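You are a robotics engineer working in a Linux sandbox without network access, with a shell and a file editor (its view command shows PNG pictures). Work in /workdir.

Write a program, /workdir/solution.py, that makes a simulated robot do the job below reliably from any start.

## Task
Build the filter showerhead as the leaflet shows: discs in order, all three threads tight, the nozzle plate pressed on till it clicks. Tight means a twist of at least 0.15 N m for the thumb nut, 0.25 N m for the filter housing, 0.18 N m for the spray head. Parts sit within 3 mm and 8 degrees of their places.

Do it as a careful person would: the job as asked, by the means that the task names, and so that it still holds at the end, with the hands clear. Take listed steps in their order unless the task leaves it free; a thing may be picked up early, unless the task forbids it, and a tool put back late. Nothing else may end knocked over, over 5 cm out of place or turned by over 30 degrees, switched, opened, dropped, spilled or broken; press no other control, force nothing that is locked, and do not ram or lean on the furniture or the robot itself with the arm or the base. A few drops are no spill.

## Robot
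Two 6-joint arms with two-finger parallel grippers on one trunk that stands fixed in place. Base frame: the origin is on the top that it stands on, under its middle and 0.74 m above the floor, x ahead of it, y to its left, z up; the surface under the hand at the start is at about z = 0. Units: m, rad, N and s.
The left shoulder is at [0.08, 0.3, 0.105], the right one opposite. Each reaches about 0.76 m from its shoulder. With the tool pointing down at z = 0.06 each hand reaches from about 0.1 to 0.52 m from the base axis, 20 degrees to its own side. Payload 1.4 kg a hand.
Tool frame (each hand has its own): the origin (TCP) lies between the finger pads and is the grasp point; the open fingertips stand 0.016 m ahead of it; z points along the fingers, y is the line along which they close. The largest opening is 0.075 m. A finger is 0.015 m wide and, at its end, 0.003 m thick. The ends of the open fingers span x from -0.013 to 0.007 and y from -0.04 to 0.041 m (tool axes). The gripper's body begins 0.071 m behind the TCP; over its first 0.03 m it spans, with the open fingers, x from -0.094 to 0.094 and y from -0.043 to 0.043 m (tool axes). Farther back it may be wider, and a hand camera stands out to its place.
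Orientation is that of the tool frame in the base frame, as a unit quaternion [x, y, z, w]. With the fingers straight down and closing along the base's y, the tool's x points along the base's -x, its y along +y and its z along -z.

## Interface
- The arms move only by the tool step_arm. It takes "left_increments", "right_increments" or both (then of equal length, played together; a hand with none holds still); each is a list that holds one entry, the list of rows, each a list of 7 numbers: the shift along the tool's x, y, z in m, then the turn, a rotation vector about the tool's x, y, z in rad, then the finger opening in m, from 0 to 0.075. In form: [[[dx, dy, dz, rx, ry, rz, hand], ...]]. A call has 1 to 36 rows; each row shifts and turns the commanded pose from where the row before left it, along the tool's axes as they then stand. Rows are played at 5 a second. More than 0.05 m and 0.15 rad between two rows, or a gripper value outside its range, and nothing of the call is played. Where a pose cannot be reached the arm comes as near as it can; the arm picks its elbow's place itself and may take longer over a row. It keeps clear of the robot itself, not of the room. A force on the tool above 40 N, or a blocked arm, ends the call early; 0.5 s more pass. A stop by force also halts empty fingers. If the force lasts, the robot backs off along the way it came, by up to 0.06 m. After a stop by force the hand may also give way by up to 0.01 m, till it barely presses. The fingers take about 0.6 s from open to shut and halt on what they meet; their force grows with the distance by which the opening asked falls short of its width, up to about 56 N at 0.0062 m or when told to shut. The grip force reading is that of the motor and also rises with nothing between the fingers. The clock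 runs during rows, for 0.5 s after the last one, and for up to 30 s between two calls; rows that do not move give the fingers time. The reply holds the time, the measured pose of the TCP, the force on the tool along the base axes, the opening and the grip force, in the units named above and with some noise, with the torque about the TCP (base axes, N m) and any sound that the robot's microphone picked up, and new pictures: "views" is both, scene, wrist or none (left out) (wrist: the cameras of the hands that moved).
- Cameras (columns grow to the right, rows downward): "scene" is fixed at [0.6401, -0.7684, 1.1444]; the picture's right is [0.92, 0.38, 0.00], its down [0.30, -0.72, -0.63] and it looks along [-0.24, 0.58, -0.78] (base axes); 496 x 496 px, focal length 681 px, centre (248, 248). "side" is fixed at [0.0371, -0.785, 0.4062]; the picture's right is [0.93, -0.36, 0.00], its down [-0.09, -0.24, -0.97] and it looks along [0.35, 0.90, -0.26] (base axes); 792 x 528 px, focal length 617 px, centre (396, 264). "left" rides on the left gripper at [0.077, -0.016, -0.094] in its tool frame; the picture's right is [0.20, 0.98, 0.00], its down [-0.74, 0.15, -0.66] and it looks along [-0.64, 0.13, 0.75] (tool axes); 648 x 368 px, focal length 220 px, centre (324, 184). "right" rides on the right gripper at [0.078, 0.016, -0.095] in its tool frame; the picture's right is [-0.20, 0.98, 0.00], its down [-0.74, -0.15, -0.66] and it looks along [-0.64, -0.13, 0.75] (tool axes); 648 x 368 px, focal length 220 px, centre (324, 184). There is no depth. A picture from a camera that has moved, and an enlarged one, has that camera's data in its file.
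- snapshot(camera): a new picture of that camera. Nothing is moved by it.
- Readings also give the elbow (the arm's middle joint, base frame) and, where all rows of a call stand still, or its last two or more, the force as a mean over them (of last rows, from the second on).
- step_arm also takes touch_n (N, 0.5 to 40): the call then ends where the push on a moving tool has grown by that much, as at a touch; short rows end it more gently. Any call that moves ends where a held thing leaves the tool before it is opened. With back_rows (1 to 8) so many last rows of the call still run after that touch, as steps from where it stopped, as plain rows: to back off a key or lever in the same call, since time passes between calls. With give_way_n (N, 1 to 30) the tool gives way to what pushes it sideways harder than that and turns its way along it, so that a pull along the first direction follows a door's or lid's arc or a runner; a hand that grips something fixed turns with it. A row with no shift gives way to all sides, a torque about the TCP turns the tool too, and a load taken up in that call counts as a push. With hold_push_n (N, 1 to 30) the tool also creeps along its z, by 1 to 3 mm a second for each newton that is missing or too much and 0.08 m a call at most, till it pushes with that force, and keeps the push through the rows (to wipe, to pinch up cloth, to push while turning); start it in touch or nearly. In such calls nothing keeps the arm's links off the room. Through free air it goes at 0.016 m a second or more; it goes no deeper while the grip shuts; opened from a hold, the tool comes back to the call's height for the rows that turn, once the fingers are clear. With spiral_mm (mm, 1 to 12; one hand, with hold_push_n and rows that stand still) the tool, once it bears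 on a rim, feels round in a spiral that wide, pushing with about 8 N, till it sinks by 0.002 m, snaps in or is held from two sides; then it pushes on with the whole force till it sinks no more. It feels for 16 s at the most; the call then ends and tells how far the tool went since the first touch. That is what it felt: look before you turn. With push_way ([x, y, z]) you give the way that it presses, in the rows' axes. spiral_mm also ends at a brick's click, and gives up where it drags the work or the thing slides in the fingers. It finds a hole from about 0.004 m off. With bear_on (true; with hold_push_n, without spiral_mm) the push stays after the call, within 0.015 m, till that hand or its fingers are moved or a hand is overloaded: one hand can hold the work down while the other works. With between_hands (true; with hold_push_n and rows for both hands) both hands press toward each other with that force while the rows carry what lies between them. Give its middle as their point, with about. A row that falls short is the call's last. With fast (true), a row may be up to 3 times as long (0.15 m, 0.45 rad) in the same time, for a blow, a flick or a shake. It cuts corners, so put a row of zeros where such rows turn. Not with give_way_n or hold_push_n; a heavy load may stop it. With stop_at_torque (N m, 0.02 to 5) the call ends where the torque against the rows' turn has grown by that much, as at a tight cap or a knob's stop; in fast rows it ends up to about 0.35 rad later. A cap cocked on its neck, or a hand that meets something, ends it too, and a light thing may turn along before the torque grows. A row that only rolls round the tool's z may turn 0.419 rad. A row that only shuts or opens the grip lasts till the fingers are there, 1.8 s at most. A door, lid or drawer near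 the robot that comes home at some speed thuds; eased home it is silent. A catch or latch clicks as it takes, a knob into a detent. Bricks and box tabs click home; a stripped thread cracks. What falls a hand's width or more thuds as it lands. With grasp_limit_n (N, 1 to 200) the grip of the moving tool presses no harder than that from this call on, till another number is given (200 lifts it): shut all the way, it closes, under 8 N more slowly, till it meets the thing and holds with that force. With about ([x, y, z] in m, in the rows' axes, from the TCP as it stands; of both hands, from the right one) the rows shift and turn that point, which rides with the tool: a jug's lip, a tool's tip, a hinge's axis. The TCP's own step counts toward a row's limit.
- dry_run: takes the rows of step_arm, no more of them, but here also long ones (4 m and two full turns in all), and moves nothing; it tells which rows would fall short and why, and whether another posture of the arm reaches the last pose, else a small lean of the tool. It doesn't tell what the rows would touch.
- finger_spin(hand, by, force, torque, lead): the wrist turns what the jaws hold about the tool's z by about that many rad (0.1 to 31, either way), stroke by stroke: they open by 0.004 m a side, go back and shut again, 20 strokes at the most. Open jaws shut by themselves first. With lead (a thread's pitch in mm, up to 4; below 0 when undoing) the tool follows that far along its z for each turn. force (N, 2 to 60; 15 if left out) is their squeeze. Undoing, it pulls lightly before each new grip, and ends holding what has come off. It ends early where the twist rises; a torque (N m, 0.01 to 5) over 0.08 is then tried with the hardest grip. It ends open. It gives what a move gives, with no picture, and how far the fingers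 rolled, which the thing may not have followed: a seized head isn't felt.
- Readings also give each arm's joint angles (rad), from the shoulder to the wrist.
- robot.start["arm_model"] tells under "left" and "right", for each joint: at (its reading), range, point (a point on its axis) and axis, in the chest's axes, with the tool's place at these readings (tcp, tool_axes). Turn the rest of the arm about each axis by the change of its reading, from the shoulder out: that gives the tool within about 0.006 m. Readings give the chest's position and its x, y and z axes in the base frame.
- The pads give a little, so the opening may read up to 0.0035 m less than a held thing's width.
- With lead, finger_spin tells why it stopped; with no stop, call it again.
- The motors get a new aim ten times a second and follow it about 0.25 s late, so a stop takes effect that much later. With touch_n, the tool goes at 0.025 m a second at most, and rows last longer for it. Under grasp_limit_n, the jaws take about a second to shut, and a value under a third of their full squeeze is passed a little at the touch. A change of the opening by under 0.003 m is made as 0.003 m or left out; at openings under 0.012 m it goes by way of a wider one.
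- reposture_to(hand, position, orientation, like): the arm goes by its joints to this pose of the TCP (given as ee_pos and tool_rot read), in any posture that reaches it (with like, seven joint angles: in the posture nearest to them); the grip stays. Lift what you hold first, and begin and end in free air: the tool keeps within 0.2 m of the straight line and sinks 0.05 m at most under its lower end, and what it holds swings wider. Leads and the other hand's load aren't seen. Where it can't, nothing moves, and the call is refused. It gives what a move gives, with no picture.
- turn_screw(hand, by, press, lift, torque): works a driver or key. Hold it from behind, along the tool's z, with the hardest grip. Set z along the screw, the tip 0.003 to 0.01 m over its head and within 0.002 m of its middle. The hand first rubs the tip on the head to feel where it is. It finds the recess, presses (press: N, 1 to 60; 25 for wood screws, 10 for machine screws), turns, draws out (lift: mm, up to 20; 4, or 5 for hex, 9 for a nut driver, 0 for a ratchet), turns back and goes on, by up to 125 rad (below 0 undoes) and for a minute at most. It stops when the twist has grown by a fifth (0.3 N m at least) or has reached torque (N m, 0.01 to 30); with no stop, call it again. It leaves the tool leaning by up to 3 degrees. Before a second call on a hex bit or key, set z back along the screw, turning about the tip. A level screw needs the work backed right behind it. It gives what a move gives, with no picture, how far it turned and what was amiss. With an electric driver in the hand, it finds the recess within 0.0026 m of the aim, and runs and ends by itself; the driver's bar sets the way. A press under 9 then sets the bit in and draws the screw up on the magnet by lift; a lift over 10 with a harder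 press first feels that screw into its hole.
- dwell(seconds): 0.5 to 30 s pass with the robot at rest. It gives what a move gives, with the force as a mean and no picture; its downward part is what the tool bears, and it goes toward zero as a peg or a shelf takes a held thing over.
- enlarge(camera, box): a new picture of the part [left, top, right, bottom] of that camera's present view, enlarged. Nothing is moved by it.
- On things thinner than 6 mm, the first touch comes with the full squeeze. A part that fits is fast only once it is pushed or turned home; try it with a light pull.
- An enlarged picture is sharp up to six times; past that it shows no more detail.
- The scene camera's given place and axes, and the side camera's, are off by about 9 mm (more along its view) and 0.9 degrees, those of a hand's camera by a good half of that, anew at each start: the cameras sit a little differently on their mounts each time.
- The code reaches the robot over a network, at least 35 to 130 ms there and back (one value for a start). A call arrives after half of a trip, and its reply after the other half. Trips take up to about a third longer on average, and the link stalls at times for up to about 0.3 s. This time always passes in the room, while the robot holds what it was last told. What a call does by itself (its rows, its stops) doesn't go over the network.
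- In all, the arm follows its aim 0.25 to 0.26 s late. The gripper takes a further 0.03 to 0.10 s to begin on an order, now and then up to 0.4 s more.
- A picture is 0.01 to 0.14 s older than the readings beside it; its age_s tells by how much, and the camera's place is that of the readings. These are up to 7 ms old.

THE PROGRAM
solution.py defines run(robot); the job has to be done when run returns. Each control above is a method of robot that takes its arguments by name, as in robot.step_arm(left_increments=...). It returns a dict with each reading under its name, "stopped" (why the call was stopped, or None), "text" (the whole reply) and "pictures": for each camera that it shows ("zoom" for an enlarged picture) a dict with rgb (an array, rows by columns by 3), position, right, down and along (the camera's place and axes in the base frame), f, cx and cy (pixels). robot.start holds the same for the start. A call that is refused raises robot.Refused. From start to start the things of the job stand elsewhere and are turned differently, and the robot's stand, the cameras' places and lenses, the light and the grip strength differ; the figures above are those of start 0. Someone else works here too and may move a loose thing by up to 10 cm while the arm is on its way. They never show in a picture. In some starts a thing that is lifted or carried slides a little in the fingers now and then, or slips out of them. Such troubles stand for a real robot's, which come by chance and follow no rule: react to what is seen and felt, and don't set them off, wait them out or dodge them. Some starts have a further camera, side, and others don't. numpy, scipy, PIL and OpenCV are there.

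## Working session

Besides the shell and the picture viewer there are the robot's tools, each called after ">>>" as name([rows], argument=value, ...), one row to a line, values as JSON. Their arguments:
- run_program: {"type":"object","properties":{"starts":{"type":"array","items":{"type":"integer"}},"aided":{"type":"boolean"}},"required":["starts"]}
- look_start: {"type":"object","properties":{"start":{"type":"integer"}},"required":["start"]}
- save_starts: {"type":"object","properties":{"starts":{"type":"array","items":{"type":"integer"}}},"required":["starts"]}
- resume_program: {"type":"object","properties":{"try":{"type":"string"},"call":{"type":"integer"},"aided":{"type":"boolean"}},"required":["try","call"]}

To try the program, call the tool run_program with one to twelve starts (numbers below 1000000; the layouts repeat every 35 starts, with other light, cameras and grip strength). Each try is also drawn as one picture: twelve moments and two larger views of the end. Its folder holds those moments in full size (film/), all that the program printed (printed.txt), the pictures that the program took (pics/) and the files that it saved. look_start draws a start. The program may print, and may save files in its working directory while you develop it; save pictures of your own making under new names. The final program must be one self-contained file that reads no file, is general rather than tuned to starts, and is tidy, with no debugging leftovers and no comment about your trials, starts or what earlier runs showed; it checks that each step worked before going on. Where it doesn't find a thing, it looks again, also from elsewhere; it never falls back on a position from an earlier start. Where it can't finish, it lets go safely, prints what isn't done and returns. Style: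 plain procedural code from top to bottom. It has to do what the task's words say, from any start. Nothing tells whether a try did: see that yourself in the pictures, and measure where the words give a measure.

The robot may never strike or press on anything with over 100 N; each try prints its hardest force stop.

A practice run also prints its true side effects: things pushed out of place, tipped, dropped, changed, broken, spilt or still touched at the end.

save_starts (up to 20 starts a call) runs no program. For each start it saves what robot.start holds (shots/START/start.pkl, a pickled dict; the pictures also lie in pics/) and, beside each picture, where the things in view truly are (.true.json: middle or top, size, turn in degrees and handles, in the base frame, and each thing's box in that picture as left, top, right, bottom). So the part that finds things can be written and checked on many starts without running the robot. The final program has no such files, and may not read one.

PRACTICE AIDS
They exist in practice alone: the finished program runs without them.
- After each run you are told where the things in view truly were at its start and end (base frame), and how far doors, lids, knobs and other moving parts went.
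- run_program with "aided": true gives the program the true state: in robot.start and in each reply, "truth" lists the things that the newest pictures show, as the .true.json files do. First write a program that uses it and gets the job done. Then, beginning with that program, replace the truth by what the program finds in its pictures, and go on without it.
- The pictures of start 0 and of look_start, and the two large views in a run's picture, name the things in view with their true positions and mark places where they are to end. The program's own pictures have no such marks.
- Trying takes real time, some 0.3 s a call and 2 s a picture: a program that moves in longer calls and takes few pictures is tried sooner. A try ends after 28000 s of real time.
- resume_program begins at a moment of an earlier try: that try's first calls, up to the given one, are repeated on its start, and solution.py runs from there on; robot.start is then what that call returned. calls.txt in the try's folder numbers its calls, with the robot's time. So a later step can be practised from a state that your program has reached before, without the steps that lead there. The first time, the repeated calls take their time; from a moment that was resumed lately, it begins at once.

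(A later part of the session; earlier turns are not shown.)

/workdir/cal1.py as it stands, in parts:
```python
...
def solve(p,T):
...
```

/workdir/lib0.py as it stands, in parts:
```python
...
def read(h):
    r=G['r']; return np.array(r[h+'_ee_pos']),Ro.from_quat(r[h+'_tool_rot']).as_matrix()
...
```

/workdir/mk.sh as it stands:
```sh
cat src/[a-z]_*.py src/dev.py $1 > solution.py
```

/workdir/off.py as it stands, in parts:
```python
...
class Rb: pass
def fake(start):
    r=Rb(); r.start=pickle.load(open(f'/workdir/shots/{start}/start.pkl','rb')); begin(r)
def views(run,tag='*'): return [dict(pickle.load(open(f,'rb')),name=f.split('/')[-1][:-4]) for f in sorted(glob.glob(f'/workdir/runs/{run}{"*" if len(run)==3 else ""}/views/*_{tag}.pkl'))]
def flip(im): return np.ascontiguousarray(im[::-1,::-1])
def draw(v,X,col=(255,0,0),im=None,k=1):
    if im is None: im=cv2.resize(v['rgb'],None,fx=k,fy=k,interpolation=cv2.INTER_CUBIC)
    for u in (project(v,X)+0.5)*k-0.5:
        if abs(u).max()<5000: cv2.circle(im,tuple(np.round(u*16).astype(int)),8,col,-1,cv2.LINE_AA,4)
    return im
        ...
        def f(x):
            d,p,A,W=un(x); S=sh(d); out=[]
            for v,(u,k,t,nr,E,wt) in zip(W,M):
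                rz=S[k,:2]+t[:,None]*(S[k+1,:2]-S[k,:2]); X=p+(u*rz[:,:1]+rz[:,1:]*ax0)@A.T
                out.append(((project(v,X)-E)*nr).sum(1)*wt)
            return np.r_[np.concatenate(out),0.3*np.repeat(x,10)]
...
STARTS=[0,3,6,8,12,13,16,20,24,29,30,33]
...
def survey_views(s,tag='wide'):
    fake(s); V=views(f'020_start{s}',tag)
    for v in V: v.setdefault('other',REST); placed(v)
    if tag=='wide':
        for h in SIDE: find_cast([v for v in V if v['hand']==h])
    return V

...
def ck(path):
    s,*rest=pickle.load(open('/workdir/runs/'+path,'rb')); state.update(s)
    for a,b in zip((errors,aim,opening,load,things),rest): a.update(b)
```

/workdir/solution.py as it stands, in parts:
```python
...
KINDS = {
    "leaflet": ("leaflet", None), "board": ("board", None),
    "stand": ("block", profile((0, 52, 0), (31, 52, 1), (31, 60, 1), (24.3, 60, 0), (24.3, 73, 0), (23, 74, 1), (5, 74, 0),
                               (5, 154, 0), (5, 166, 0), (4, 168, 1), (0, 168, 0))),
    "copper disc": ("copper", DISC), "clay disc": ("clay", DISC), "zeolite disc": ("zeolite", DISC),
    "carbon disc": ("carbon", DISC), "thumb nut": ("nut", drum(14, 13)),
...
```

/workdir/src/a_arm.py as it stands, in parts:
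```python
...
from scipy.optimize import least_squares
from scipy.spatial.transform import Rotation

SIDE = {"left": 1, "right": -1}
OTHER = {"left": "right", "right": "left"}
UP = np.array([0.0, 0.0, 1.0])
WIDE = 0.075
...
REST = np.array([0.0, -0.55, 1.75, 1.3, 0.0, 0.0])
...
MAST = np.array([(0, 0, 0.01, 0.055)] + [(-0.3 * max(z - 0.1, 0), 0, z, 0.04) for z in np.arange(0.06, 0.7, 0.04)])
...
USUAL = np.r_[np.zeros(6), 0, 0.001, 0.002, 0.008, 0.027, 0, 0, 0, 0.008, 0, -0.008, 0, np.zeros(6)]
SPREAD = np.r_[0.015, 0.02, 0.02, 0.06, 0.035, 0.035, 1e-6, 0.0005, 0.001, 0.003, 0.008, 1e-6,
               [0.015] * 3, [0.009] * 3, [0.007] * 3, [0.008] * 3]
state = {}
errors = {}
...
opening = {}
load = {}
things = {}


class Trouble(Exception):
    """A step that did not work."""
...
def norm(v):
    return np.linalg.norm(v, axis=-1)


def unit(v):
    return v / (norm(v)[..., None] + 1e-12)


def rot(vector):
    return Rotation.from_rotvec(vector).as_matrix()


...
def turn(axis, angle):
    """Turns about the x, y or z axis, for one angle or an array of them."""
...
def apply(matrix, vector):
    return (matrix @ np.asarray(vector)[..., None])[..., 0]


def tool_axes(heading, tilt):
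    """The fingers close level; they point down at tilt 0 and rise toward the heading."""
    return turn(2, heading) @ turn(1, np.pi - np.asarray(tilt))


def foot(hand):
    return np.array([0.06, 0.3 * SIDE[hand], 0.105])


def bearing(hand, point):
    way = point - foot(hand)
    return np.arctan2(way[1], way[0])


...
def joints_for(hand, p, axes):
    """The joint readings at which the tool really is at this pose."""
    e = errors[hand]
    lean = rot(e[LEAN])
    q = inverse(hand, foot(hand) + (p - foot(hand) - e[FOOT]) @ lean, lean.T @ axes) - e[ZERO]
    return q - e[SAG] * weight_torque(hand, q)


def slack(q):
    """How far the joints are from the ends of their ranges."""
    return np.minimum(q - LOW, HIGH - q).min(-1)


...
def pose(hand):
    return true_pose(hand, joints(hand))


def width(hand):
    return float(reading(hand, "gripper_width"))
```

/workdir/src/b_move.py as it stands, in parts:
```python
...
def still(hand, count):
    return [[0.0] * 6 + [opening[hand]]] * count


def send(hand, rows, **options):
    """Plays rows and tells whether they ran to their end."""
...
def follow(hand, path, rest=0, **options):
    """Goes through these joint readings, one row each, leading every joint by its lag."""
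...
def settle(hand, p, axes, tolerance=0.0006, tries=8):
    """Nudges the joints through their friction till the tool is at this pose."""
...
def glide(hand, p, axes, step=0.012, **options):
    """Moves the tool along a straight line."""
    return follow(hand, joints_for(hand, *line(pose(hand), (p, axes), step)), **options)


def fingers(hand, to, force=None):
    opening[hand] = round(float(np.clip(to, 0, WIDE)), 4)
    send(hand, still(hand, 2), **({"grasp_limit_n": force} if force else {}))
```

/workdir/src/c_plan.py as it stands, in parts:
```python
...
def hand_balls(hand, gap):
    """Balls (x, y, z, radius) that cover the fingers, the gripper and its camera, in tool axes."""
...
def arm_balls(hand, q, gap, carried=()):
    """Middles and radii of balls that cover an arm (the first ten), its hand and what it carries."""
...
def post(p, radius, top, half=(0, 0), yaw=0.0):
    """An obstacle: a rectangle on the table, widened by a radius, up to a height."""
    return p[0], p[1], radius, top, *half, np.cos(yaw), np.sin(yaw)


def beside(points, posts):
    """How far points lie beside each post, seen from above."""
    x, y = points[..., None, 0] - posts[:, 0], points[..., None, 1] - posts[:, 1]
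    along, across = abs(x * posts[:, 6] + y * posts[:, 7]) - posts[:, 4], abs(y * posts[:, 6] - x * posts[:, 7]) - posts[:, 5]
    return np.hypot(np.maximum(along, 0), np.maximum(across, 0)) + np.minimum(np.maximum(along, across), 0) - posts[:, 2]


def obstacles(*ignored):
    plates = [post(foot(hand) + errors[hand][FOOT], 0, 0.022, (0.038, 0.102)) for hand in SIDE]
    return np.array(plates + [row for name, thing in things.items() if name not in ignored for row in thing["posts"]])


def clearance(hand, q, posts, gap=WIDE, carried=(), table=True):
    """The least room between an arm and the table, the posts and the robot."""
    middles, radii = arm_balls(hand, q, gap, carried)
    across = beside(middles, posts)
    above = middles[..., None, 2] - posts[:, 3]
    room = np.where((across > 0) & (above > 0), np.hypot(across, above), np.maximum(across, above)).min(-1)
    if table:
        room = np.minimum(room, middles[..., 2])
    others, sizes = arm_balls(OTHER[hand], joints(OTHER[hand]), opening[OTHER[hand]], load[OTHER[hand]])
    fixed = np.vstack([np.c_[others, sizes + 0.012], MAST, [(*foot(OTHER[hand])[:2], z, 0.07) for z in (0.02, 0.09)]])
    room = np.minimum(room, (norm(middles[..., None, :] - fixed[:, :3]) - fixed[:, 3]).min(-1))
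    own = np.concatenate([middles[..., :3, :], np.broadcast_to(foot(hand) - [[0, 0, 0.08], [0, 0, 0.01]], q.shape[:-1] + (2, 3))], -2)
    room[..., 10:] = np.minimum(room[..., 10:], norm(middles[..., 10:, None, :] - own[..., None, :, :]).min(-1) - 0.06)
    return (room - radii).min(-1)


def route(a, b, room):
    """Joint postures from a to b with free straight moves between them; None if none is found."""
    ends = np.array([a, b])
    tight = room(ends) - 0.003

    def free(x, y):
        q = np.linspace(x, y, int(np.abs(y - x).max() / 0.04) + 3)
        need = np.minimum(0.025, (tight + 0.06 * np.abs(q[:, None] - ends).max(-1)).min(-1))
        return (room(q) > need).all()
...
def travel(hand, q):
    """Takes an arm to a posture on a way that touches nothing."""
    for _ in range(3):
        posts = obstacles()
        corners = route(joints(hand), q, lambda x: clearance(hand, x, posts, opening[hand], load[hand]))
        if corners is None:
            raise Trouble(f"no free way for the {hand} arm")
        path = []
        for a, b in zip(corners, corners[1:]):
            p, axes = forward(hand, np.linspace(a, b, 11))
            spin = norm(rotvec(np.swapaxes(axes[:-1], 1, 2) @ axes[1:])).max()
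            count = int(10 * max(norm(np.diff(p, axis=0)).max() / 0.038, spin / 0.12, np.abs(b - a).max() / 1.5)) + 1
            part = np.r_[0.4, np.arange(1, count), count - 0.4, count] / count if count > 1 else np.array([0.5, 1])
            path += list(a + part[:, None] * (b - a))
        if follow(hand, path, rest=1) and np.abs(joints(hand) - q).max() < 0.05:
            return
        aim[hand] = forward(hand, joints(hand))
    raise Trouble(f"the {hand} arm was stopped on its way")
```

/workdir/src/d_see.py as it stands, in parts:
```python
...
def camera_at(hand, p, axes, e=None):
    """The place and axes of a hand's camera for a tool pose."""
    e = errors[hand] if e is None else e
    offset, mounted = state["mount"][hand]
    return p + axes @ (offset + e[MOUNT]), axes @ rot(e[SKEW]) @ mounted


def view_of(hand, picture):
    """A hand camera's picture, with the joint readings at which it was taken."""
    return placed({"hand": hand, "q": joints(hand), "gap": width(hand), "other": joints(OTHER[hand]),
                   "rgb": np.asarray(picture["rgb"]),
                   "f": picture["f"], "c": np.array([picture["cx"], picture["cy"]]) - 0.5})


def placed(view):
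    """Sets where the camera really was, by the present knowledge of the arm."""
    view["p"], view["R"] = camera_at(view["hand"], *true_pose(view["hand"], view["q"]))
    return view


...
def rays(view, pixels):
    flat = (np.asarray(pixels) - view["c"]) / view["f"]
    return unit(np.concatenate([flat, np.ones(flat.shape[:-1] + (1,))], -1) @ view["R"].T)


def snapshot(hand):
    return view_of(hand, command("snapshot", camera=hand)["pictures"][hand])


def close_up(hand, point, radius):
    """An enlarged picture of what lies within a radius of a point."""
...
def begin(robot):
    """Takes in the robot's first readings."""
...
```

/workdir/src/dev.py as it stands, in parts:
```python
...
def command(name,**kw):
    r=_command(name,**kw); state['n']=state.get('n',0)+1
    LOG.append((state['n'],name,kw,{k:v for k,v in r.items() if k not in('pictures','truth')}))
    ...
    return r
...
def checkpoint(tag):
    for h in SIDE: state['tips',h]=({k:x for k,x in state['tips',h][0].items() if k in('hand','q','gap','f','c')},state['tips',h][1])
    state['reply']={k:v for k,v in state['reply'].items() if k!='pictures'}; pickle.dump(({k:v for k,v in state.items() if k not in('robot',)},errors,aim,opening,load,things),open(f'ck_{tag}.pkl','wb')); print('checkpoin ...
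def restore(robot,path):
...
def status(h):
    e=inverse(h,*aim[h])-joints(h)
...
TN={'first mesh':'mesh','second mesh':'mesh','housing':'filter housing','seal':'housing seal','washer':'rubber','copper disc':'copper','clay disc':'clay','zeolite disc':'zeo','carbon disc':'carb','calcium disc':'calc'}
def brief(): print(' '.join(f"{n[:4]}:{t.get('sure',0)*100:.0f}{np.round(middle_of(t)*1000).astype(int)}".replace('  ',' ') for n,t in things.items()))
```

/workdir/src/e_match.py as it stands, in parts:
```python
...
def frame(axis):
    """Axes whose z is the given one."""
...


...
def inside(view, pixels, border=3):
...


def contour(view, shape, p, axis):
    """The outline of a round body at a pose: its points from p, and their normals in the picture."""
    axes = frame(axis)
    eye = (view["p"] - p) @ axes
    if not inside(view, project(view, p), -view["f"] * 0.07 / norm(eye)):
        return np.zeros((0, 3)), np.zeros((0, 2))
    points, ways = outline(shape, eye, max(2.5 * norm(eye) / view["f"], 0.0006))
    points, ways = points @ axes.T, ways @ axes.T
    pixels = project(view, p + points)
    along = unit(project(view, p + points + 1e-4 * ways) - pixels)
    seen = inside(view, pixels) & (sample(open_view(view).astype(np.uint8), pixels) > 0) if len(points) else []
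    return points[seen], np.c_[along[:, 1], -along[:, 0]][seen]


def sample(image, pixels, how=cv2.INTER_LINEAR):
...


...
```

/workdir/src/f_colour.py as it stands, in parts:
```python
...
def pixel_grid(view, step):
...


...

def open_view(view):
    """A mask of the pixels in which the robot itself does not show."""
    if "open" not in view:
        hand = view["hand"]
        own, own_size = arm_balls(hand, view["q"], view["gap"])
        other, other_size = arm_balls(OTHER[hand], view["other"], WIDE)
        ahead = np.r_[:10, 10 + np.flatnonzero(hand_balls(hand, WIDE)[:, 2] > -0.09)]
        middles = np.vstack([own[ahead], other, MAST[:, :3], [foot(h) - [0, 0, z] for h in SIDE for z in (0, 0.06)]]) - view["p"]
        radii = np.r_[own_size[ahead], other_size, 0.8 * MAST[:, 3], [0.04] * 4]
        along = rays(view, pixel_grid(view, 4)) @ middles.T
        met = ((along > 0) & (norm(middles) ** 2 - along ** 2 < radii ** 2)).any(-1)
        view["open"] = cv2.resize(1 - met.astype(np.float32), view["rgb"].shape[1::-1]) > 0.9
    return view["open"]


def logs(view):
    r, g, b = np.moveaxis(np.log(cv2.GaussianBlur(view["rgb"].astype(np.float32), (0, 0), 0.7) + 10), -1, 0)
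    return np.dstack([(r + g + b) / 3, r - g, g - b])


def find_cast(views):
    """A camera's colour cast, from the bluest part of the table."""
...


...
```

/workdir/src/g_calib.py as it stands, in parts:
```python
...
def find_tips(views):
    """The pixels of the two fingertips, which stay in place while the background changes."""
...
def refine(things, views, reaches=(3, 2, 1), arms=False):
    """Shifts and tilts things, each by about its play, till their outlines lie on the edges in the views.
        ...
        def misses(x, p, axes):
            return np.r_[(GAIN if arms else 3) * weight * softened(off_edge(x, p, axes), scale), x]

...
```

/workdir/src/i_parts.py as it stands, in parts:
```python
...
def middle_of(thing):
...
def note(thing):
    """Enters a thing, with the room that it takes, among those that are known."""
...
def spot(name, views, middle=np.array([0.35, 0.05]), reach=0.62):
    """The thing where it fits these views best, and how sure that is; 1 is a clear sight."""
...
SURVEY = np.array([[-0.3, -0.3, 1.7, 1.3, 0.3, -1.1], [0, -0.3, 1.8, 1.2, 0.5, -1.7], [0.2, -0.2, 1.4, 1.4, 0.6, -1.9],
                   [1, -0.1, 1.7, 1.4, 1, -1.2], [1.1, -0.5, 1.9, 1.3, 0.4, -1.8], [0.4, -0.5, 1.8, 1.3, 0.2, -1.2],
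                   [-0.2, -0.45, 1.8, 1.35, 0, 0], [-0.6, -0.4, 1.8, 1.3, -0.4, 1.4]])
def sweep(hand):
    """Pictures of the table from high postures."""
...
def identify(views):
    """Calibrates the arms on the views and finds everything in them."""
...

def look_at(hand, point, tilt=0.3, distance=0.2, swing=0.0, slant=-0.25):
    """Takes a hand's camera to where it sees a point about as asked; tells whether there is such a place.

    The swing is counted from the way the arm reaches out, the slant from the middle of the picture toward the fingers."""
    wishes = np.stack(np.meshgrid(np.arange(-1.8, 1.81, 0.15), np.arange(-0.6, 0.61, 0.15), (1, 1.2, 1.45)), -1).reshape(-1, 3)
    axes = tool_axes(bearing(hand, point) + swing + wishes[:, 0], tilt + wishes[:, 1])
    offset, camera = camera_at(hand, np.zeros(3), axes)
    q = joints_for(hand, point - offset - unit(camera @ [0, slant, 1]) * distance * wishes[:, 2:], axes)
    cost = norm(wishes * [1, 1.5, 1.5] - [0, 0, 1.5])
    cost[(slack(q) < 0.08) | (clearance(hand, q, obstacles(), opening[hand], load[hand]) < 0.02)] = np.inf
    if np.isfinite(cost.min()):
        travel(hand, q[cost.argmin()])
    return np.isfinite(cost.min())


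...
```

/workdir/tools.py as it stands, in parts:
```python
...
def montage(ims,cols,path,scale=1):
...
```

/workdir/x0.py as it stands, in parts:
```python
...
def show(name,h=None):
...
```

View /workdir/m.png

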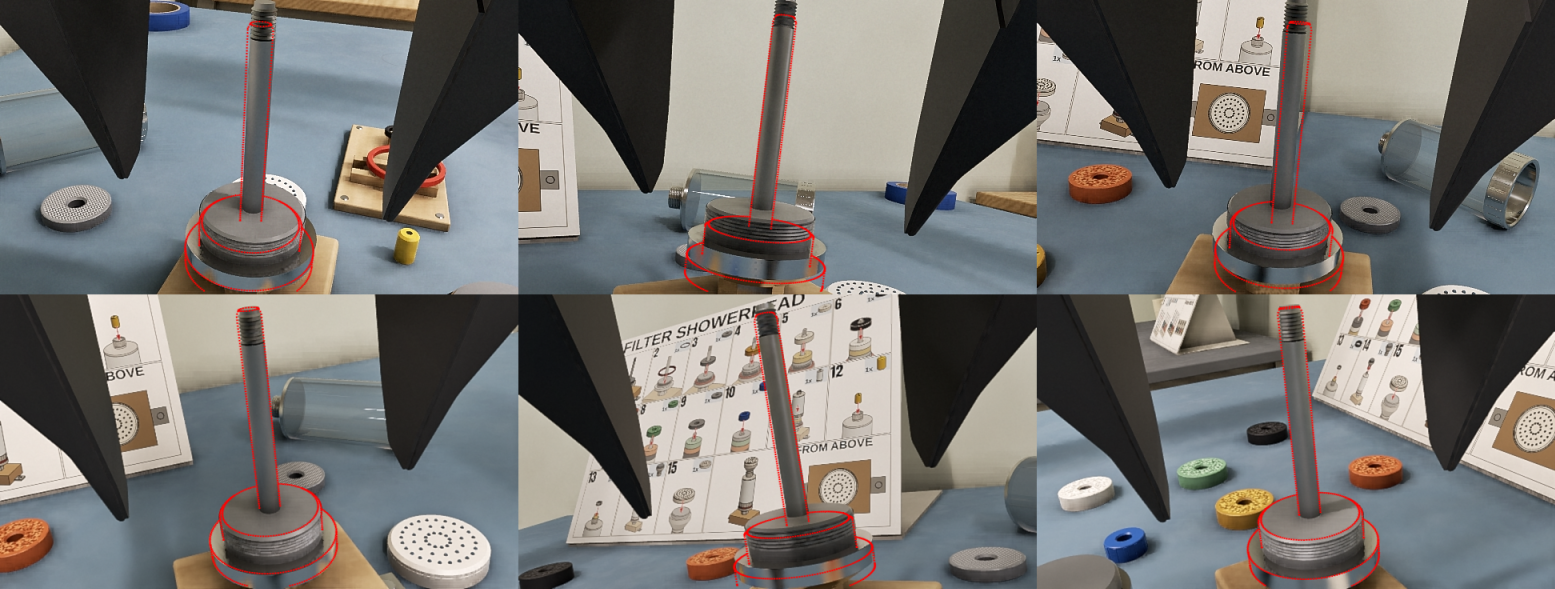

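```bash
cd /workdir; export OMP_NUM_THREADS=1
cat > t.py <<'E'
from off import *
import off
fake(0); ck('021_start0/ck_survey.pkl')
V=views('021_start0','survey')
for v in V: placed(v)
for h in SIDE: find_tips([v for v in V[:16] if v['hand']==h])
Z=[(n,v) for n,tag,sl in (('thumb nut','nutt',slice(0,3)),('copper disc','discc',slice(0,3)),('calcium disc','discc',slice(3,6)),('spray head','heads',slice(0,3)),('nozzle plate','platen',slice(0,3)),('flow limiter','limiterf',slice(0,3))) for v in views('021_start0',tag)[sl]]
for GAIN,zp,st in eval(sys.argv[1]):
    off.GAIN=GAIN; e,th=pickle.load(open('id0b.pkl','rb')); errors.update(e); things.update(th)
    for v in V: placed(v)
    firm=[things[n] for n in KINDS if n not in('leaflet','board','housing','seal','washer')]
    for t in firm: t.update(p=t['p']*[1,1,0],play=(0.01,zp,0))
    t0=time.time()
    if st==1: refine(firm,V,(14,7,3,2,1),arms=True)
    if st==2:
        refine(firm,V[:16],(5,2),arms=True); refine(firm,V,(14,7,3,2,1),arms=True)
    t1=time.time()-t0
    out=[]
    for n,v in Z+[('stand',v) for v in V[16::2]]:
        c=dict(things[n],play=(0.006,0.006,0)); refine([c],[placed(v)],(12,4,2,1,0.5)); out.append((c['p']-things[n]['p']*[1,1,0])*1000)
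    out=np.array(out); print(GAIN,zp,st,round(t1),'xy',np.round(norm(out[:,:2]),1),'\n   z',np.round(out[:,2],1))
    print('   ',[np.round((errors[h]-USUAL)/SPREAD,1)[7:11] for h in SIDE], things['stand']['p'],flush=True)
E
python3 t.py "[(3,0,1),(1,0,1),(1,0,2)]" > a.txt 2>&1 & python3 t.py "[(0.5,0,1),(0.5,0,2),(1,0.002,2)]" > b.txt 2>&1; wait; tail -n 12 a.txt b.txt
```

```text
==> a.txt <==
3 0 1 17 xy [1.9 1.7 2.  0.5 1.  1.7 0.4 1.1 2.2 2.3 0.7 0.7 1.9 1.9 1.6 2.  1.2 1.6 0.5 0.6 0.5 0.8 1.  0.7] 
   z [ 0.5  1.2  1.7 -1.1 -0.1 -0.1  0.4  1.7  2.   0.8  0.6  0.3  2.1  1.9  1.8  0.9  1.   0.5 -0.5  0.1  0.1  0.  -0.4 -0.1]
    [array([ 0.6,  1.5,  1.3, -1.8]), array([-2.5,  4.2, -2.7, -0.8])] [ 0.4063 -0.0506  0.    ]
1 0 1 16 xy [2.3 1.1 1.5 0.7 0.7 1.7 1.4 0.5 1.7 2.2 1.2 1.  2.  1.6 1.6 2.3 0.1 1.4 0.2 0.7 0.7 1.1 1.  0.8] 
   z [ 0.6  0.9  1.5 -1.1 -0.3 -0.1  0.3  1.3  1.7  0.5  0.7  0.2  1.7  2.   1.5  0.8  1.2  0.5 -0.6  0.1  0.1  0.1  0.  -0.1]
    [array([ 0.6,  0.7,  1.4, -1.1]), array([-2.2,  0.4, -1. , -0.9])] [ 0.4065 -0.0505  0.    ]
1 0 2 19 xy [2.3 1.1 1.5 0.7 0.7 1.7 1.3 0.5 1.7 2.2 1.2 1.  2.  1.6 1.6 2.3 0.1 1.4 0.2 0.6 0.7 1.1 1.  0.8] 
   z [ 0.5  0.9  1.5 -1.1 -0.3 -0.1  0.3  1.3  1.7  0.5  0.7  0.2  1.7  2.   1.5  0.8  1.2  0.4 -0.6  0.1  0.1  0.1 -0.  -0.1]
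    [array([ 0.6,  0.6,  1.4, -1.1]), array([-2.2,  0.4, -1. , -1. ])] [ 0.4065 -0.0505  0.    ]

==> b.txt <==
0.5 0 1 17 xy [2.6 0.7 1.3 0.9 0.6 1.7 2.  0.2 1.6 2.  1.  1.2 2.1 1.8 1.6 2.4 0.4 1.5 0.1 0.6 0.7 1.  1.3 1. ] 
   z [ 0.8  0.7  1.3 -0.9 -0.3 -0.1  0.5  1.   1.4  0.6  1.   0.3  1.4  2.   1.3  1.   1.5  0.5 -0.6  0.1  0.1  0.1  0.1 -0.1]
    [array([ 0.5,  0.3,  0.9, -0.8]), array([-1.5, -0.3, -0.4, -1. ])] [ 0.4065 -0.0505  0.    ]
0.5 0 2 19 xy [2.6 0.8 1.3 0.9 0.6 1.7 2.  0.2 1.7 2.  1.  1.2 2.1 1.8 1.6 2.4 0.3 1.5 0.1 0.6 0.6 1.  1.3 1. ] 
   z [ 0.8  0.7  1.3 -0.9 -0.3 -0.1  0.5  1.   1.4  0.6  1.   0.3  1.4  2.   1.3  1.   1.5  0.5 -0.6  0.1  0.   0.1  0.1 -0.1]
    [array([ 0.5,  0.3,  0.9, -0.8]), array([-1.4, -0.3, -0.4, -1. ])] [ 0.4065 -0.0505  0.    ]
1 0.002 2 19 xy [2.2 1.3 1.3 0.7 0.8 1.4 1.3 0.7 1.4 2.1 0.9 1.1 1.6 1.3 1.4 2.3 0.2 1.3 0.2 0.6 0.7 1.1 0.9 0.7] 
   z [ 0.6  0.9  1.2 -1.5 -0.6 -0.6 -0.   0.9  1.1  0.6  0.7  0.3  1.8  2.   1.5  1.1  1.3  0.6 -0.5  0.1  0.1 -0.1 -0.2 -0.3]
    [array([ 0.5,  0.8,  1.2, -1.1]), array([-2.2,  0.5, -1.3, -0.9])] [ 0.4068 -0.0503 -0.0004]
```

```bash
cd /workdir; python3 - <<'E'
def sub(f,a,b):
    s=open('src/'+f).read(); assert a in s,(f,a); open('src/'+f,'w').write(s.replace(a,b))
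sub('g_calib.py','(GAIN if arms else 3) * weight','weight')
# per-ball rooms
s=open('src/c_plan.py').read()
a=s.index('def clearance(');b=s.index('def route(')
s=s[:a]+'''def rooms(hand, q, posts, gap, carried=(), floor=0.0):
    """The room between each ball of an arm and the floor, the posts and the robot; the fingertips may reach the floor."""
    middles, radii = arm_balls(hand, q, gap, carried)
    across = beside(middles, posts)
    above = middles[..., None, 2] - posts[:, 3]
    room = np.where((across > 0) & (above > 0), np.hypot(across, above), np.maximum(across, above)).min(-1)
    room = np.minimum(room, middles[..., 2] - floor + 0.01 * (radii < 0.009))
    others, sizes = arm_balls(OTHER[hand], joints(OTHER[hand]), opening[OTHER[hand]], load[OTHER[hand]])
    fixed = np.vstack([np.c_[others, sizes + 0.012], MAST, [(*foot(OTHER[hand])[:2], z, 0.07) for z in (0.02, 0.09)]])
    room = np.minimum(room, (cdist(middles.reshape(-1, 3), fixed[:, :3]) - fixed[:, 3]).min(-1).reshape(room.shape))
    own = np.concatenate([middles[..., :3, :], np.broadcast_to(foot(hand) - [[0, 0, 0.08], [0, 0, 0.01]], q.shape[:-1] + (2, 3))], -2)
    room[..., 10:] = np.minimum(room[..., 10:], norm(middles[..., 10:, None, :] - own[..., None, :, :]).min(-1) - 0.06)
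    return room - radii, radii < 0.009


def clearance(hand, q, posts, floor=0.0):
    return rooms(hand, q, posts, opening[hand], load[hand], floor)[0].min(-1)


def awkwardness(hand, p, axes, posts, gap):
    """How near joint ends and obstacles come along runs of tool poses: 0 if they are far, infinite if they are met."""
    q = joints_for(hand, p, np.broadcast_to(axes, p.shape + (3,)))
    ease = np.zeros(p.shape[:-2] + (3,))
    ease[..., 0] = slack(q).min(-1) / 0.25
    able = ease[..., 0] > 0.15
    if able.any():
        room, tips = rooms(hand, q[able], posts, gap)
        ease[able, 1:] = np.c_[room[..., ~tips].min((-1, -2)) / 0.02, room[..., tips].min((-1, -2)) / 0.008 + 0.2]
    return np.where(ease.min(-1) > 0.15, (np.maximum(1 - ease, 0) ** 2).sum(-1), np.inf)


'''+s[b:]
s=s.replace("clearance(hand, x, posts, opening[hand], load[hand]))","clearance(hand, x, posts, 0.05))")
open('src/c_plan.py','w').write(s)
sub('a_arm.py','from scipy.spatial.transform','from scipy.spatial.distance import cdist\nfrom scipy.spatial.transform')
sub('a_arm.py','things = {}\n','things = {}\nheld = {}\n')
sub('d_see.py','"other": joints(OTHER[hand]),','"other": (joints(OTHER[hand]), width(OTHER[hand])),')
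sub('f_colour.py','arm_balls(OTHER[hand], view["other"], WIDE)','arm_balls(OTHER[hand], *view["other"])')
s=open('src/f_colour.py').read()
a=s.index('def open_view(');b=s.index('def logs(')
s=s[:a]+'''def open_view(view):
    """A mask of the pixels in which the robot itself does not show."""
    if "open" not in view:
        met = behind_robot(view, view["p"] + rays(view, pixel_grid(view, 4)), 0)
        view["open"] = cv2.resize(1 - met.astype(np.float32), view["rgb"].shape[1::-1]) > 0.9
    return view["open"]


'''+s[b:]
open('src/f_colour.py','w').write(s)
sub('e_match.py','def contour(','''def behind_robot(view, points, trim):
    """Which points the robot, made a little thinner, hides from a view."""
    if "robot" not in view:
        hand = view["hand"]
        own = np.column_stack(arm_balls(hand, view["q"], view["gap"]))[np.r_[:10, 10 + np.flatnonzero(hand_balls(hand, WIDE)[:, 2] > -0.09)]]
        view["robot"] = np.vstack([own, np.column_stack(arm_balls(OTHER[hand], *view["other"])), MAST * [1, 1, 1, 0.8],
                                   [(*foot(h)[:2], z, 0.04) for h in SIDE for z in (0.045, 0.105)]]) - [*view["p"], 0]
    middles, radii = view["robot"][:, :3], view["robot"][:, 3] - trim
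    along = unit(points - view["p"]) @ middles.T
    return ((along > 0) & (along < norm(points - view["p"])[..., None]) & (norm(middles) ** 2 - along ** 2 < radii ** 2)).any(-1)


def contour(''')
sub('e_match.py','seen = inside(view, pixels) & (sample(open_view(view).astype(np.uint8), pixels) > 0) if len(points) else []','seen = inside(view, pixels) & ~behind_robot(view, p + points, 0.001)')
s=open('src/i_parts.py').read()
a=s.index('def look_at(')
s=s[:a]+'''def look_at(hand, point, tilt=0.3, distance=0.2, swing=0.0, slant=-0.25, more_posts=()):
    """Takes a hand's camera to where it sees a point about as asked; tells whether there is such a place.

    The swing is counted from the way the arm reaches out, the slant from the middle of the picture toward the fingers."""
    wishes = np.stack(np.meshgrid(np.arange(-1.8, 1.81, 0.15), np.arange(-0.6, 0.61, 0.15), (1, 1.2, 1.45)), -1).reshape(-1, 3)
    axes = tool_axes(bearing(hand, point) + swing + wishes[:, 0], tilt + wishes[:, 1])
    offset, camera = camera_at(hand, np.zeros(3), axes)
    q = joints_for(hand, point - offset - unit(camera @ [0, slant, 1]) * distance * wishes[:, 2:], axes)
    cost = norm(wishes * [1, 1.5, 1.5] - [0, 0, 1.5])
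    cost[(slack(q) < 0.08) | (clearance(hand, q, np.vstack([obstacles(), *more_posts]), 0.04) < 0.02)] = np.inf
    if np.isfinite(cost.min()):
        travel(hand, q[cost.argmin()])
    return np.isfinite(cost.min())


def survey():
    for hand in SIDE:
        follow(hand, np.linspace(joints(hand), REST, 9)[1:])
    views = []
    for hand in SIDE:
        views += sweep(hand)
        find_cast(views[-len(SURVEY):])
        find_tips(views[-len(SURVEY):])
    identify(views)
    rod = things["stand"]["p"] * [1, 1, 0] + [0, 0, 0.11]
    for hand in SIDE:
        for tilt, distance, swing, slant in ((0.6, 0.19, -0.9, -0.2), (0.85, 0.17, 0, 0), (0.6, 0.19, 0.9, -0.2)):
            if look_at(hand, rod, tilt, distance, swing, slant):
                views += [close_up(hand, rod, 0.075), snapshot(hand)]
        travel(hand, REST)
    firm = [things[name] for name in KINDS if name not in ("leaflet", "board", "housing", "seal", "washer")]
    for thing in firm:
        thing.update(p=thing["p"] * [1, 1, 0], play=(0.01, 0, 0))
    refine(firm, views, (14, 7, 3, 2, 1), arms=True)
    for thing in firm:
        note(thing)
    for name in ("board", "housing", "seal", "washer"):
        note(spot(name, views, middle_of(things[name]), 0.025)[0])
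    return views
'''
open('src/i_parts.py','w').write(s)
sub('dev.py',"(errors,aim,opening,load,things),rest)","(errors,aim,opening,load,things,held),rest)")
sub('dev.py',"errors,aim,opening,load,things),open","errors,aim,opening,load,things,held),open")
s=open('off.py').read()
s=s.replace("def views(run,tag='*'): return [dict(","def fix(v):\n    o=v.get('other',REST); v['other']=o if isinstance(o,tuple) else (o,WIDE); return v\ndef views(run,tag='*'): return [fix(dict(").replace("name=f.split('/')[-1][:-4]) for f","name=f.split('/')[-1][:-4])) for f").replace("(errors,aim,opening,load,things),rest","(errors,aim,opening,load,things,held),rest")
open('off.py','w').write(s)
E
cat > src/j_take.py <<'E'


# ---------------------------------------------------------------- taking a part

def fitting(seat, entry, tips, beyond, grip, tilts):
    return {"seat": seat / 1000, "entry": entry / 1000, "tips": tips / 1000, "beyond": beyond / 1000, "grip": grip, "tilts": np.radians(tilts)}


# The parts in the leaflet's order. Heights (mm) of a part's foot where it ends up and where it first meets the tower; how far the
# fingertips stand over its foot and beyond its middle; the grip in N, 0 for soft rings; the tilts of the hand that suit it.
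PARTS = {
    "seal": fitting(60, 168, -4, 0, 0, (50,)),
    "first mesh": fitting(74, 168, 0.7, 0.5, 15, (42,)),
    "copper disc": fitting(82, 168, 1.5, 1, 15, (38, 42)),
    "calcium disc": fitting(95, 168, 1.5, 1, 15, (34, 38, 30, 42)),
    "carbon disc": fitting(108, 168, 1.5, 1, 15, (34, 38, 30, 42)),
    "clay disc": fitting(121, 168, 1.5, 1, 15, (34, 38, 30, 42)),
    "zeolite disc": fitting(134, 168, 1.5, 1, 15, (34, 38, 30, 42)),
    "second mesh": fitting(147, 168, 0.7, 0.5, 15, (34, 38, 30, 42)),
    "thumb nut": fitting(155, 168, 1.5, 1, 15, (38, 42, 34, 30)),
    "housing": fitting(63, 168, 70, 10, 30, (60, 66, 72, 78, 84, 90)),
    "flow limiter": fitting(180, 194, 10, 1, 10, (42, 46, 38, 34, 30)),
    "washer": fitting(194, 200, -2, 0, 0, (42, 46, 50, 38, 34, 30)),
    "spray head": fitting(182, 200, 39, 4, 25, (50, 55, 45, 60, 40)),
    "nozzle plate": fitting(236, 244, 1.5, 1, 15, (42, 38, 34)),
}
CORNER = np.array([0.007, 0, 0.016])
HEADINGS = np.radians(np.arange(-180, 180, 6))
LIFTS = np.array([[0, 0, 0], [0, 0, 0.02], [0, 0, 0.045], [0, 0, 0.075]])


def size_of(name):
    """The radius and height of a part."""
    return KINDS[name][1][:, :2].max(0)


def gap_for(name):
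    return min(WIDE, 2 * size_of(name)[0] + 0.016)


def tower_at(height):
    return np.array([*things["stand"]["p"][:2], height])


def hold_pose(name, p, axis, heading, tilt):
    """The tool pose that holds a part whose foot is at p."""
    axes = frame(axis) @ tool_axes(heading, tilt)
    ahead = apply(frame(axis) @ turn(2, heading), [PARTS[name]["beyond"], 0, PARTS[name]["tips"]])
    return p + ahead - axes @ CORNER, axes


def around_tower(name):
    """The obstacles for a hand that works on the tower."""
    posts = obstacles(name)
    return posts[(norm(posts[:, :2] - tower_at(0)[:2]) > 0.01) | (posts[:, 4] > 0)]


def off_reach(hand, headings):
    """How far headings at the tower are from the way the arm reaches out to it."""
    return abs((headings - bearing(hand, tower_at(0)) + np.pi) % (2 * np.pi) - np.pi)


def best_at_tower(hand, name, tilt):
    """How awkward it is to put a part on the tower with this hand and tilt, and the best heading for it."""
    p, axes = hold_pose(name, tower_at(0), UP, HEADINGS, tilt)
    heights = np.linspace(PARTS[name]["seat"], PARTS[name]["entry"] + 0.02, 4)
    cost = awkwardness(hand, p[:, None] + heights[:, None] * UP, axes[:, None], around_tower(name), gap_for(name))
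    cost = cost + 0.2 * off_reach(hand, HEADINGS)
    return cost.min(), HEADINGS[cost.argmin()]


def best_on_table(hand, thing, tilt):
    """How awkward it is to take a thing where it lies with this hand and tilt, and the best heading for it."""
    name = thing["name"]
    p, axes = hold_pose(name, thing["p"], thing["axis"], HEADINGS, tilt)
    cost = awkwardness(hand, p[:, None] + LIFTS, axes[:, None], obstacles(name), gap_for(name))
    way = unit(axes[:, :2, 0] * [[-1]])
    cost = cost + 4 * abs(axes[:, 2, 1]) + 0.05 * (1 - way @ unit(thing["p"] - foot(hand))[:2])
    return cost.min(), HEADINGS[cost.argmin()]


def choose_grasp(thing):
    """The cost, hand, tilt and heading of the best way to take a thing from the table to the tower."""
    ways = []
    for hand in SIDE:
        for rank, tilt in enumerate(PARTS[thing["name"]]["tilts"]):
            cost, heading = best_on_table(hand, thing, tilt)
            if np.isfinite(cost):
                ways.append((cost + best_at_tower(hand, thing["name"], tilt)[0] + 0.03 * rank, hand, tilt, heading))
    return min(ways, default=(np.inf, None, None, None))


def seen_closely(hand, thing, reach):
    """The thing as a close look from this hand shows it, or None if it is not within reach (mm) of its place."""
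    view = close_up(hand, middle_of(thing), max(size_of(thing["name"]) * [1, 0.5]) + reach / 1000)
    seen = dict(thing, play=(reach / 2000, 0.003, thing["play"][2]))
    sure = refine([seen], [view], (reach, 4, 2, 1, 0.5))[0]
    trace("look", view, [seen], f"{thing['name']} {sure:.2f} {np.round((seen['p'] - thing['p']) * 1000, 1)} {np.round(seen['axis'], 2)}")
    return seen if sure > 0.3 else None


def grip(hand, name):
    """Closes the fingers on a part and tells whether they hold it."""
    across = 2 * size_of(name)[0]
    if PARTS[name]["grip"]:
        fingers(hand, 0, PARTS[name]["grip"])
    else:
        fingers(hand, across - 0.004, 200)
    send(hand, still(hand, 3))
    return across - 0.007 < width(hand) < across + 0.003


def keep_in_hand(hand, thing):
    """Notes how a thing sits in a hand."""
    p, axes = pose(hand)
    held.update(thing, p=(thing["p"] - p) @ axes, axis=thing["axis"] @ axes)
    radius, height = size_of(thing["name"])
    load[hand] = [(*(held["p"] + along * held["axis"]), radius) for along in np.linspace(min(radius, height / 2), max(height - radius, height / 2), 3)]


def in_hand(hand):
    p, axes = pose(hand)
    return dict(held, p=p + axes @ held["p"], axis=axes @ held["axis"])


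def take(name, hand, tilt, heading):
    """Picks a part up; tells whether it was at its place and came along."""
    thing = things[name]
    opening[hand] = gap_for(name)
    p, axes = hold_pose(name, thing["p"], thing["axis"], heading, tilt)
    travel(hand, joints_for(hand, p + LIFTS[-1], axes))
    for reach, lift in ((12, size_of(name)[1] * abs(thing["axis"][2]) / 4 + 0.018), (5, 0)):
        thing = seen_closely(hand, thing, reach)
        if thing is None:
            glide(hand, p + LIFTS[-1], axes)
            return False
        p, axes = hold_pose(name, thing["p"], thing["axis"], heading, tilt)
        glide(hand, p + (lift + 0.002) * UP, axes, 0.01 if lift else 0.004)
        settle(hand, p + lift * UP, axes, 0.001 if lift else 0.0006, 5)
    gripped = grip(hand, name)
    print("  grip", status(hand))
    at, turned = pose(hand)
    keep_in_hand(hand, dict(thing, p=thing["p"] - ((middle_of(thing) - at) @ turned[:, 1]) * turned[:, 1]))
    if not gripped:
        let_go(hand)
    return glide(hand, p + LIFTS[-1], axes) and gripped


def let_go(hand):
    fingers(hand, gap_for(held["name"]))
    load[hand] = ()
E
cat > src/k_fit.py <<'E'


# ---------------------------------------------------------------- putting a part on the tower

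def watch_tower(hand, height, heading):
    """Sets the other hand's camera to see the tower from the side; gives the hands that see it."""
    other = OTHER[hand]
    swing = (heading - bearing(other, tower_at(0))) % np.pi - np.pi / 2
    return [hand, other] if look_at(other, tower_at(height), 0.7, 0.25, swing, 0, [post(tower_at(0), 0.085, 0.4)]) else [hand]


def seen_on_tower(thing, hands, reach):
    """A part at the tower as the hands' cameras show it, measured from the tower itself; None if they do not show it."""
    weights, offsets = [], []
    for hand in hands:
        view = close_up(hand, thing["p"] - 0.005 * UP, 0.045)
        tower, part = dict(things["stand"], play=(0.003, 0.002, 0.01)), dict(thing, play=(reach / 2000, reach / 2000, 0.1))
        sure = refine([tower], [view], (6, 3, 1.5, 0.7))[0], refine([part], [view], (reach, 3, 1.5, 0.7))[0]
        askew = tower["p"] + thing["p"][2] * tower["axis"] - tower_at(thing["p"][2]), tower["axis"] - UP
        trace("tower", view, [tower, part], f"{hand} {sure[0]:.2f} {sure[1]:.2f} {np.round(askew[0] * 1000, 1)} {np.round((part['p'] - askew[0] - tower_at(0)) * 1000, 1)} {np.round(np.degrees(part['axis'] - askew[1])[:2], 1)}")
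        if min(sure) > 0.2:
            side = unit(np.cross(UP, thing["p"] - view["p"]))
            weights.append(np.outer(side, side) + 0.03 * np.eye(3))
            offsets.append(weights[-1] @ (np.array([part["p"], part["axis"]]) - askew).T)
    if not weights:
        return None
    p, axis = np.linalg.solve(sum(weights), sum(offsets)).T
    return dict(thing, p=p, axis=unit(axis))


def carry_pose(hand, goal, axes=None):
    """The tool pose, with about these axes, at which the held part stands upright with its foot at the goal."""
    axes = pose(hand)[1] if axes is None else axes
    lean = np.cross(axes @ held["axis"], UP)
    axes = rot(unit(lean) * np.arcsin(norm(lean))) @ axes
    return goal - axes @ held["p"], axes


def align(hand, hands, height):
    """Brings the held part upright over the tower, with its foot at this height."""
    for reach in (10, 4, 4, 4, 4):
        part = seen_on_tower(in_hand(hand), hands, reach)
        if part is None:
            raise Trouble(f"the {held['name']} is not seen in the fingers")
        keep_in_hand(hand, part)
        print("  off", np.round((part["p"] - tower_at(height)) * 1000, 1), np.round(np.degrees(part["axis"][:2]), 1))
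        settle(hand, *carry_pose(hand, tower_at(height)), 0.0004)
        if norm((part["p"] - tower_at(height))[:2]) < 0.001 and norm(part["axis"][:2]) < 0.035:
            return


def bring(hand, name, tilt):
    """Carries the held part to just over the tower; gives the hands that see it there."""
    heading, height = best_at_tower(hand, name, tilt)[1], PARTS[name]["entry"] + 0.005
    p, axes = carry_pose(hand, tower_at(height), tool_axes(heading, tilt))
    travel(hand, joints_for(hand, p + 0.015 * UP, axes))
    glide(hand, p + 0.002 * UP, axes, 0.005)
    settle(hand, p, axes, 0.001, 4)
    hands = watch_tower(hand, height, heading)
    align(hand, hands, height)
    return hands


def back_off(hand):
    p, axes = pose(hand)
    glide(hand, p - 0.06 * unit(axes[:, 2] * [1, 1, 0]) + 0.02 * UP, axes)


def build_on(name, height):
    """Counts a part to the tower."""
    shape = KINDS[name][1] + [0, height, 0]
    note(dict(things[name], p=tower_at(height), axis=UP))
    things["stand"]["shape"] = np.vstack([things["stand"]["shape"], [0, shape[0, 1], 0], shape, [0, shape[-1, 1], 0]])
E
cat >> src/dev.py <<'E'
def trace(tag,view,objs,text):
    print(' ',tag,text)
    os.makedirs('views',exist_ok=True)
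    pickle.dump(dict({k:x for k,x in view.items() if k in('hand','other','q','gap','f','c','rgb','p','R')},objs=objs,text=text,errors=dict(errors)),open(f'views/{state["n"]:04d}_{tag}.pkl','wb'))
def truth(name,h=None):
    r=command('step_arm',left_increments=[still('left',1)],views='both')
    for t in r.get('truth',[]):
        if t['name'].startswith(TN.get(name,name)):
            print('  TRUE',name,np.round(np.array(t['centre'])*1000).astype(int),'tilt',t['tilt'],'yaw',t['yaw'],'size',t['size'])
E
cat >> off.py <<'E'
def traces(run,lo=0,hi=99999,tag='*',cols=4,scale=0.6,pick=None):
    ims=[]
    for v in views(run,tag):
        n=int(v['name'][:4])
        if not lo<=n<=hi or (pick and n not in pick): continue
        errors.update(v.get('errors',{})); im=v['rgb'].copy()
        for o,c in zip(v.get('objs',[]),[(255,0,0),(0,255,0),(255,255,0)]): draw(v,o['p']+contour(v,o['shape'],o['p'],o['axis'])[0][::2],c,im)
        im=flip(im); cv2.putText(im,v['name']+' '+v.get('text','')[:40],(4,20),0,0.6,(255,255,0),2); ims.append(im)
    montage(ims,min(cols,len(ims)),'/workdir/m.png',scale); print(len(ims))
E
cat > t.py <<'E'
from off import *
for s in STARTS:
    V=survey_views(s); e,th=pickle.load(open(f'id{s}.pkl','rb')); errors.update(e); things.clear()
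    for n,t in th.items(): note(dict(t,shape=KINDS[n][1],p=t['p']*([1,1,0] if n not in('housing','seal','washer') else 1)))
    joints=lambda h:REST
    import off; off.joints=joints
    out=[]; t0=time.time()
    for n in PARTS:
        c,h,t,hd=choose_grasp(things[n]); out.append(f"{n[:4]}:{c:.1f}"+(f"{h[0]}{np.degrees(t):.0f}" if h else ''))
        build_on(n,PARTS[n]['seat'])
    print(s,np.round(things['stand']['p'][:2],2),' '.join(out),round(time.time()-t0))
E
python3 t.py 2>&1 | tail -20
```

```text
0 [ 0.41 -0.05] seal:0.2r50 firs:0.6r42 copp:0.0r38 calc:0.0r38 carb:0.0l38 clay:0.0l38 zeol:0.0l38 seco:0.0r34 thum:0.0r38 hous:inf flow:0.0r42 wash:0.1r42 spra:0.0r50 nozz:0.1r42 2
3 [0.42 0.14] seal:0.1r50 firs:0.0l42 copp:inf calc:0.0l34 carb:0.0l38 clay:0.0l34 zeol:0.0l34 seco:0.0l38 thum:0.1l42 hous:inf flow:0.0l42 wash:0.0l42 spra:0.0l50 nozz:0.0l42 1
6 [0.35 0.06] seal:0.1l50 firs:0.0l42 copp:0.0l38 calc:0.0l34 carb:0.0l34 clay:0.0l34 zeol:0.0l34 seco:0.0l34 thum:0.1l30 hous:2.6l90 flow:0.1l42 wash:0.2r42 spra:0.0r50 nozz:0.0l42 2
8 [0.38 0.1 ] seal:0.2l50 firs:0.0l42 copp:0.2l38 calc:0.0l34 carb:0.0l34 clay:0.0l34 zeol:0.1r38 seco:0.0l34 thum:0.0l38 hous:0.1r66 flow:inf wash:0.1r42 spra:0.0r50 nozz:infr34 2
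12 [0.42 0.06] seal:0.2r50 firs:0.1l42 copp:inf calc:0.0l34 carb:0.0l34 clay:0.0l34 zeol:0.0l34 seco:0.0l34 thum:0.2r42 hous:3.9l90 flow:0.0r42 wash:1.8l50 spra:0.0r50 nozz:infr34 1
13 [ 0.42 -0.05] seal:0.1r50 firs:0.0l42 copp:0.0l38 calc:0.0r34 carb:0.0l38 clay:0.0r34 zeol:0.0r38 seco:0.0r34 thum:0.0l38 hous:2.0r78 flow:0.0r42 wash:0.0r42 spra:0.0l50 nozz:0.5r42 1
16 [0.41 0.03] seal:0.1l50 firs:0.0l42 copp:0.0l38 calc:0.0l34 carb:0.0l34 clay:0.0l34 zeol:0.0r34 seco:0.0l34 thum:0.0l38 hous:0.3r90 flow:0.0r42 wash:0.1r42 spra:0.0r50 nozz:infr34 1
20 [ 0.4  -0.05] seal:0.0r50 firs:0.0r42 copp:0.0l38 calc:0.0l38 carb:0.0r34 clay:0.0r34 zeol:0.0l38 seco:0.0r34 thum:0.0l38 hous:inf flow:0.1r46 wash:0.1r42 spra:0.0r50 nozz:0.4r42 1
24 [0.26 0.2 ] seal:0.2l50 firs:0.1l42 copp:0.0l38 calc:0.0l34 carb:0.0l34 clay:0.0l34 zeol:inf seco:0.8l30 thum:0.0l38 hous:2.3l78 flow:0.3l30 wash:0.4l42 spra:0.1l45 nozz:0.0l42 1
29 [0.3  0.07] seal:0.4l50 firs:0.0l42 copp:0.0l38 calc:0.0l34 carb:0.2r42 clay:0.0l34 zeol:0.0r34 seco:0.0l34 thum:0.0l38 hous:inf flow:0.0l42 wash:0.3r34 spra:0.0l50 nozz:0.1r42 2
30 [0.33 0.1 ] seal:0.3r50 firs:0.0l42 copp:0.0l38 calc:0.0l34 carb:0.1l30 clay:0.0l34 zeol:0.0l34 seco:0.0l34 thum:0.0r38 hous:2.8l78 flow:0.3r46 wash:1.4l50 spra:0.0r50 nozz:0.0l38 1
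33 [0.32 0.2 ] seal:0.1l50 firs:0.0l42 copp:0.0l38 calc:0.0l34 carb:1.2l30 clay:0.0l34 zeol:0.0l34 seco:0.1l30 thum:0.1l30 hous:0.3r66 flow:0.0l42 wash:inf spra:0.0l50 nozz:0.0l42 1
```

```bash
cd /workdir; cat > e12.py <<'E'
def fetch(name):
    for _ in range(3):
        cost,hand,tilt,heading=choose_grasp(things[name]); print(name,hand,round(cost,2),np.degrees([tilt,heading]).round(),'n',state['n'],'t',state['reply']['t'])
        if take(name,hand,tilt,heading): return hand,tilt
        old=middle_of(things[name]); V=[]
        for sw in (-0.6,0.6):
            if look_at(hand,old,0.2,0.3,sw): V.append(snapshot(hand))
        t,sure=spot(name,V,old,0.13); print(' refound',sure,t['p']); note(t)
    raise Trouble(name)
def simple(name,drop=-0.001):
    hand,tilt=fetch(name); hands=bring(hand,name,tilt); truth(name)
    seat=PARTS[name]['seat']
    glide(hand,*carry_pose(hand,tower_at(seat+drop)),0.004,rest=1); print('  down',status(hand),np.round((in_hand(hand)['p']-tower_at(seat))*1000,1))
    if name=='seal': seen_on_tower(in_hand(hand),hands,6)
    let_go(hand); back_off(hand)
    t=seen_on_tower(dict(things[name],p=tower_at(seat),axis=UP),hands,8); truth(name)
    build_on(name,seat)
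    for h in hands[::-1]: travel(h,REST)
def run(robot):
    begin(robot); state['n']=0
    V=survey(); brief(); checkpoint('survey'); del V
    simple('seal',0.012); checkpoint('seal')
    for n in list(PARTS)[1:8]: simple(n); checkpoint(n.replace(' ','_'))
E
sh mk.sh e12.py
```

```text
(no output)
```

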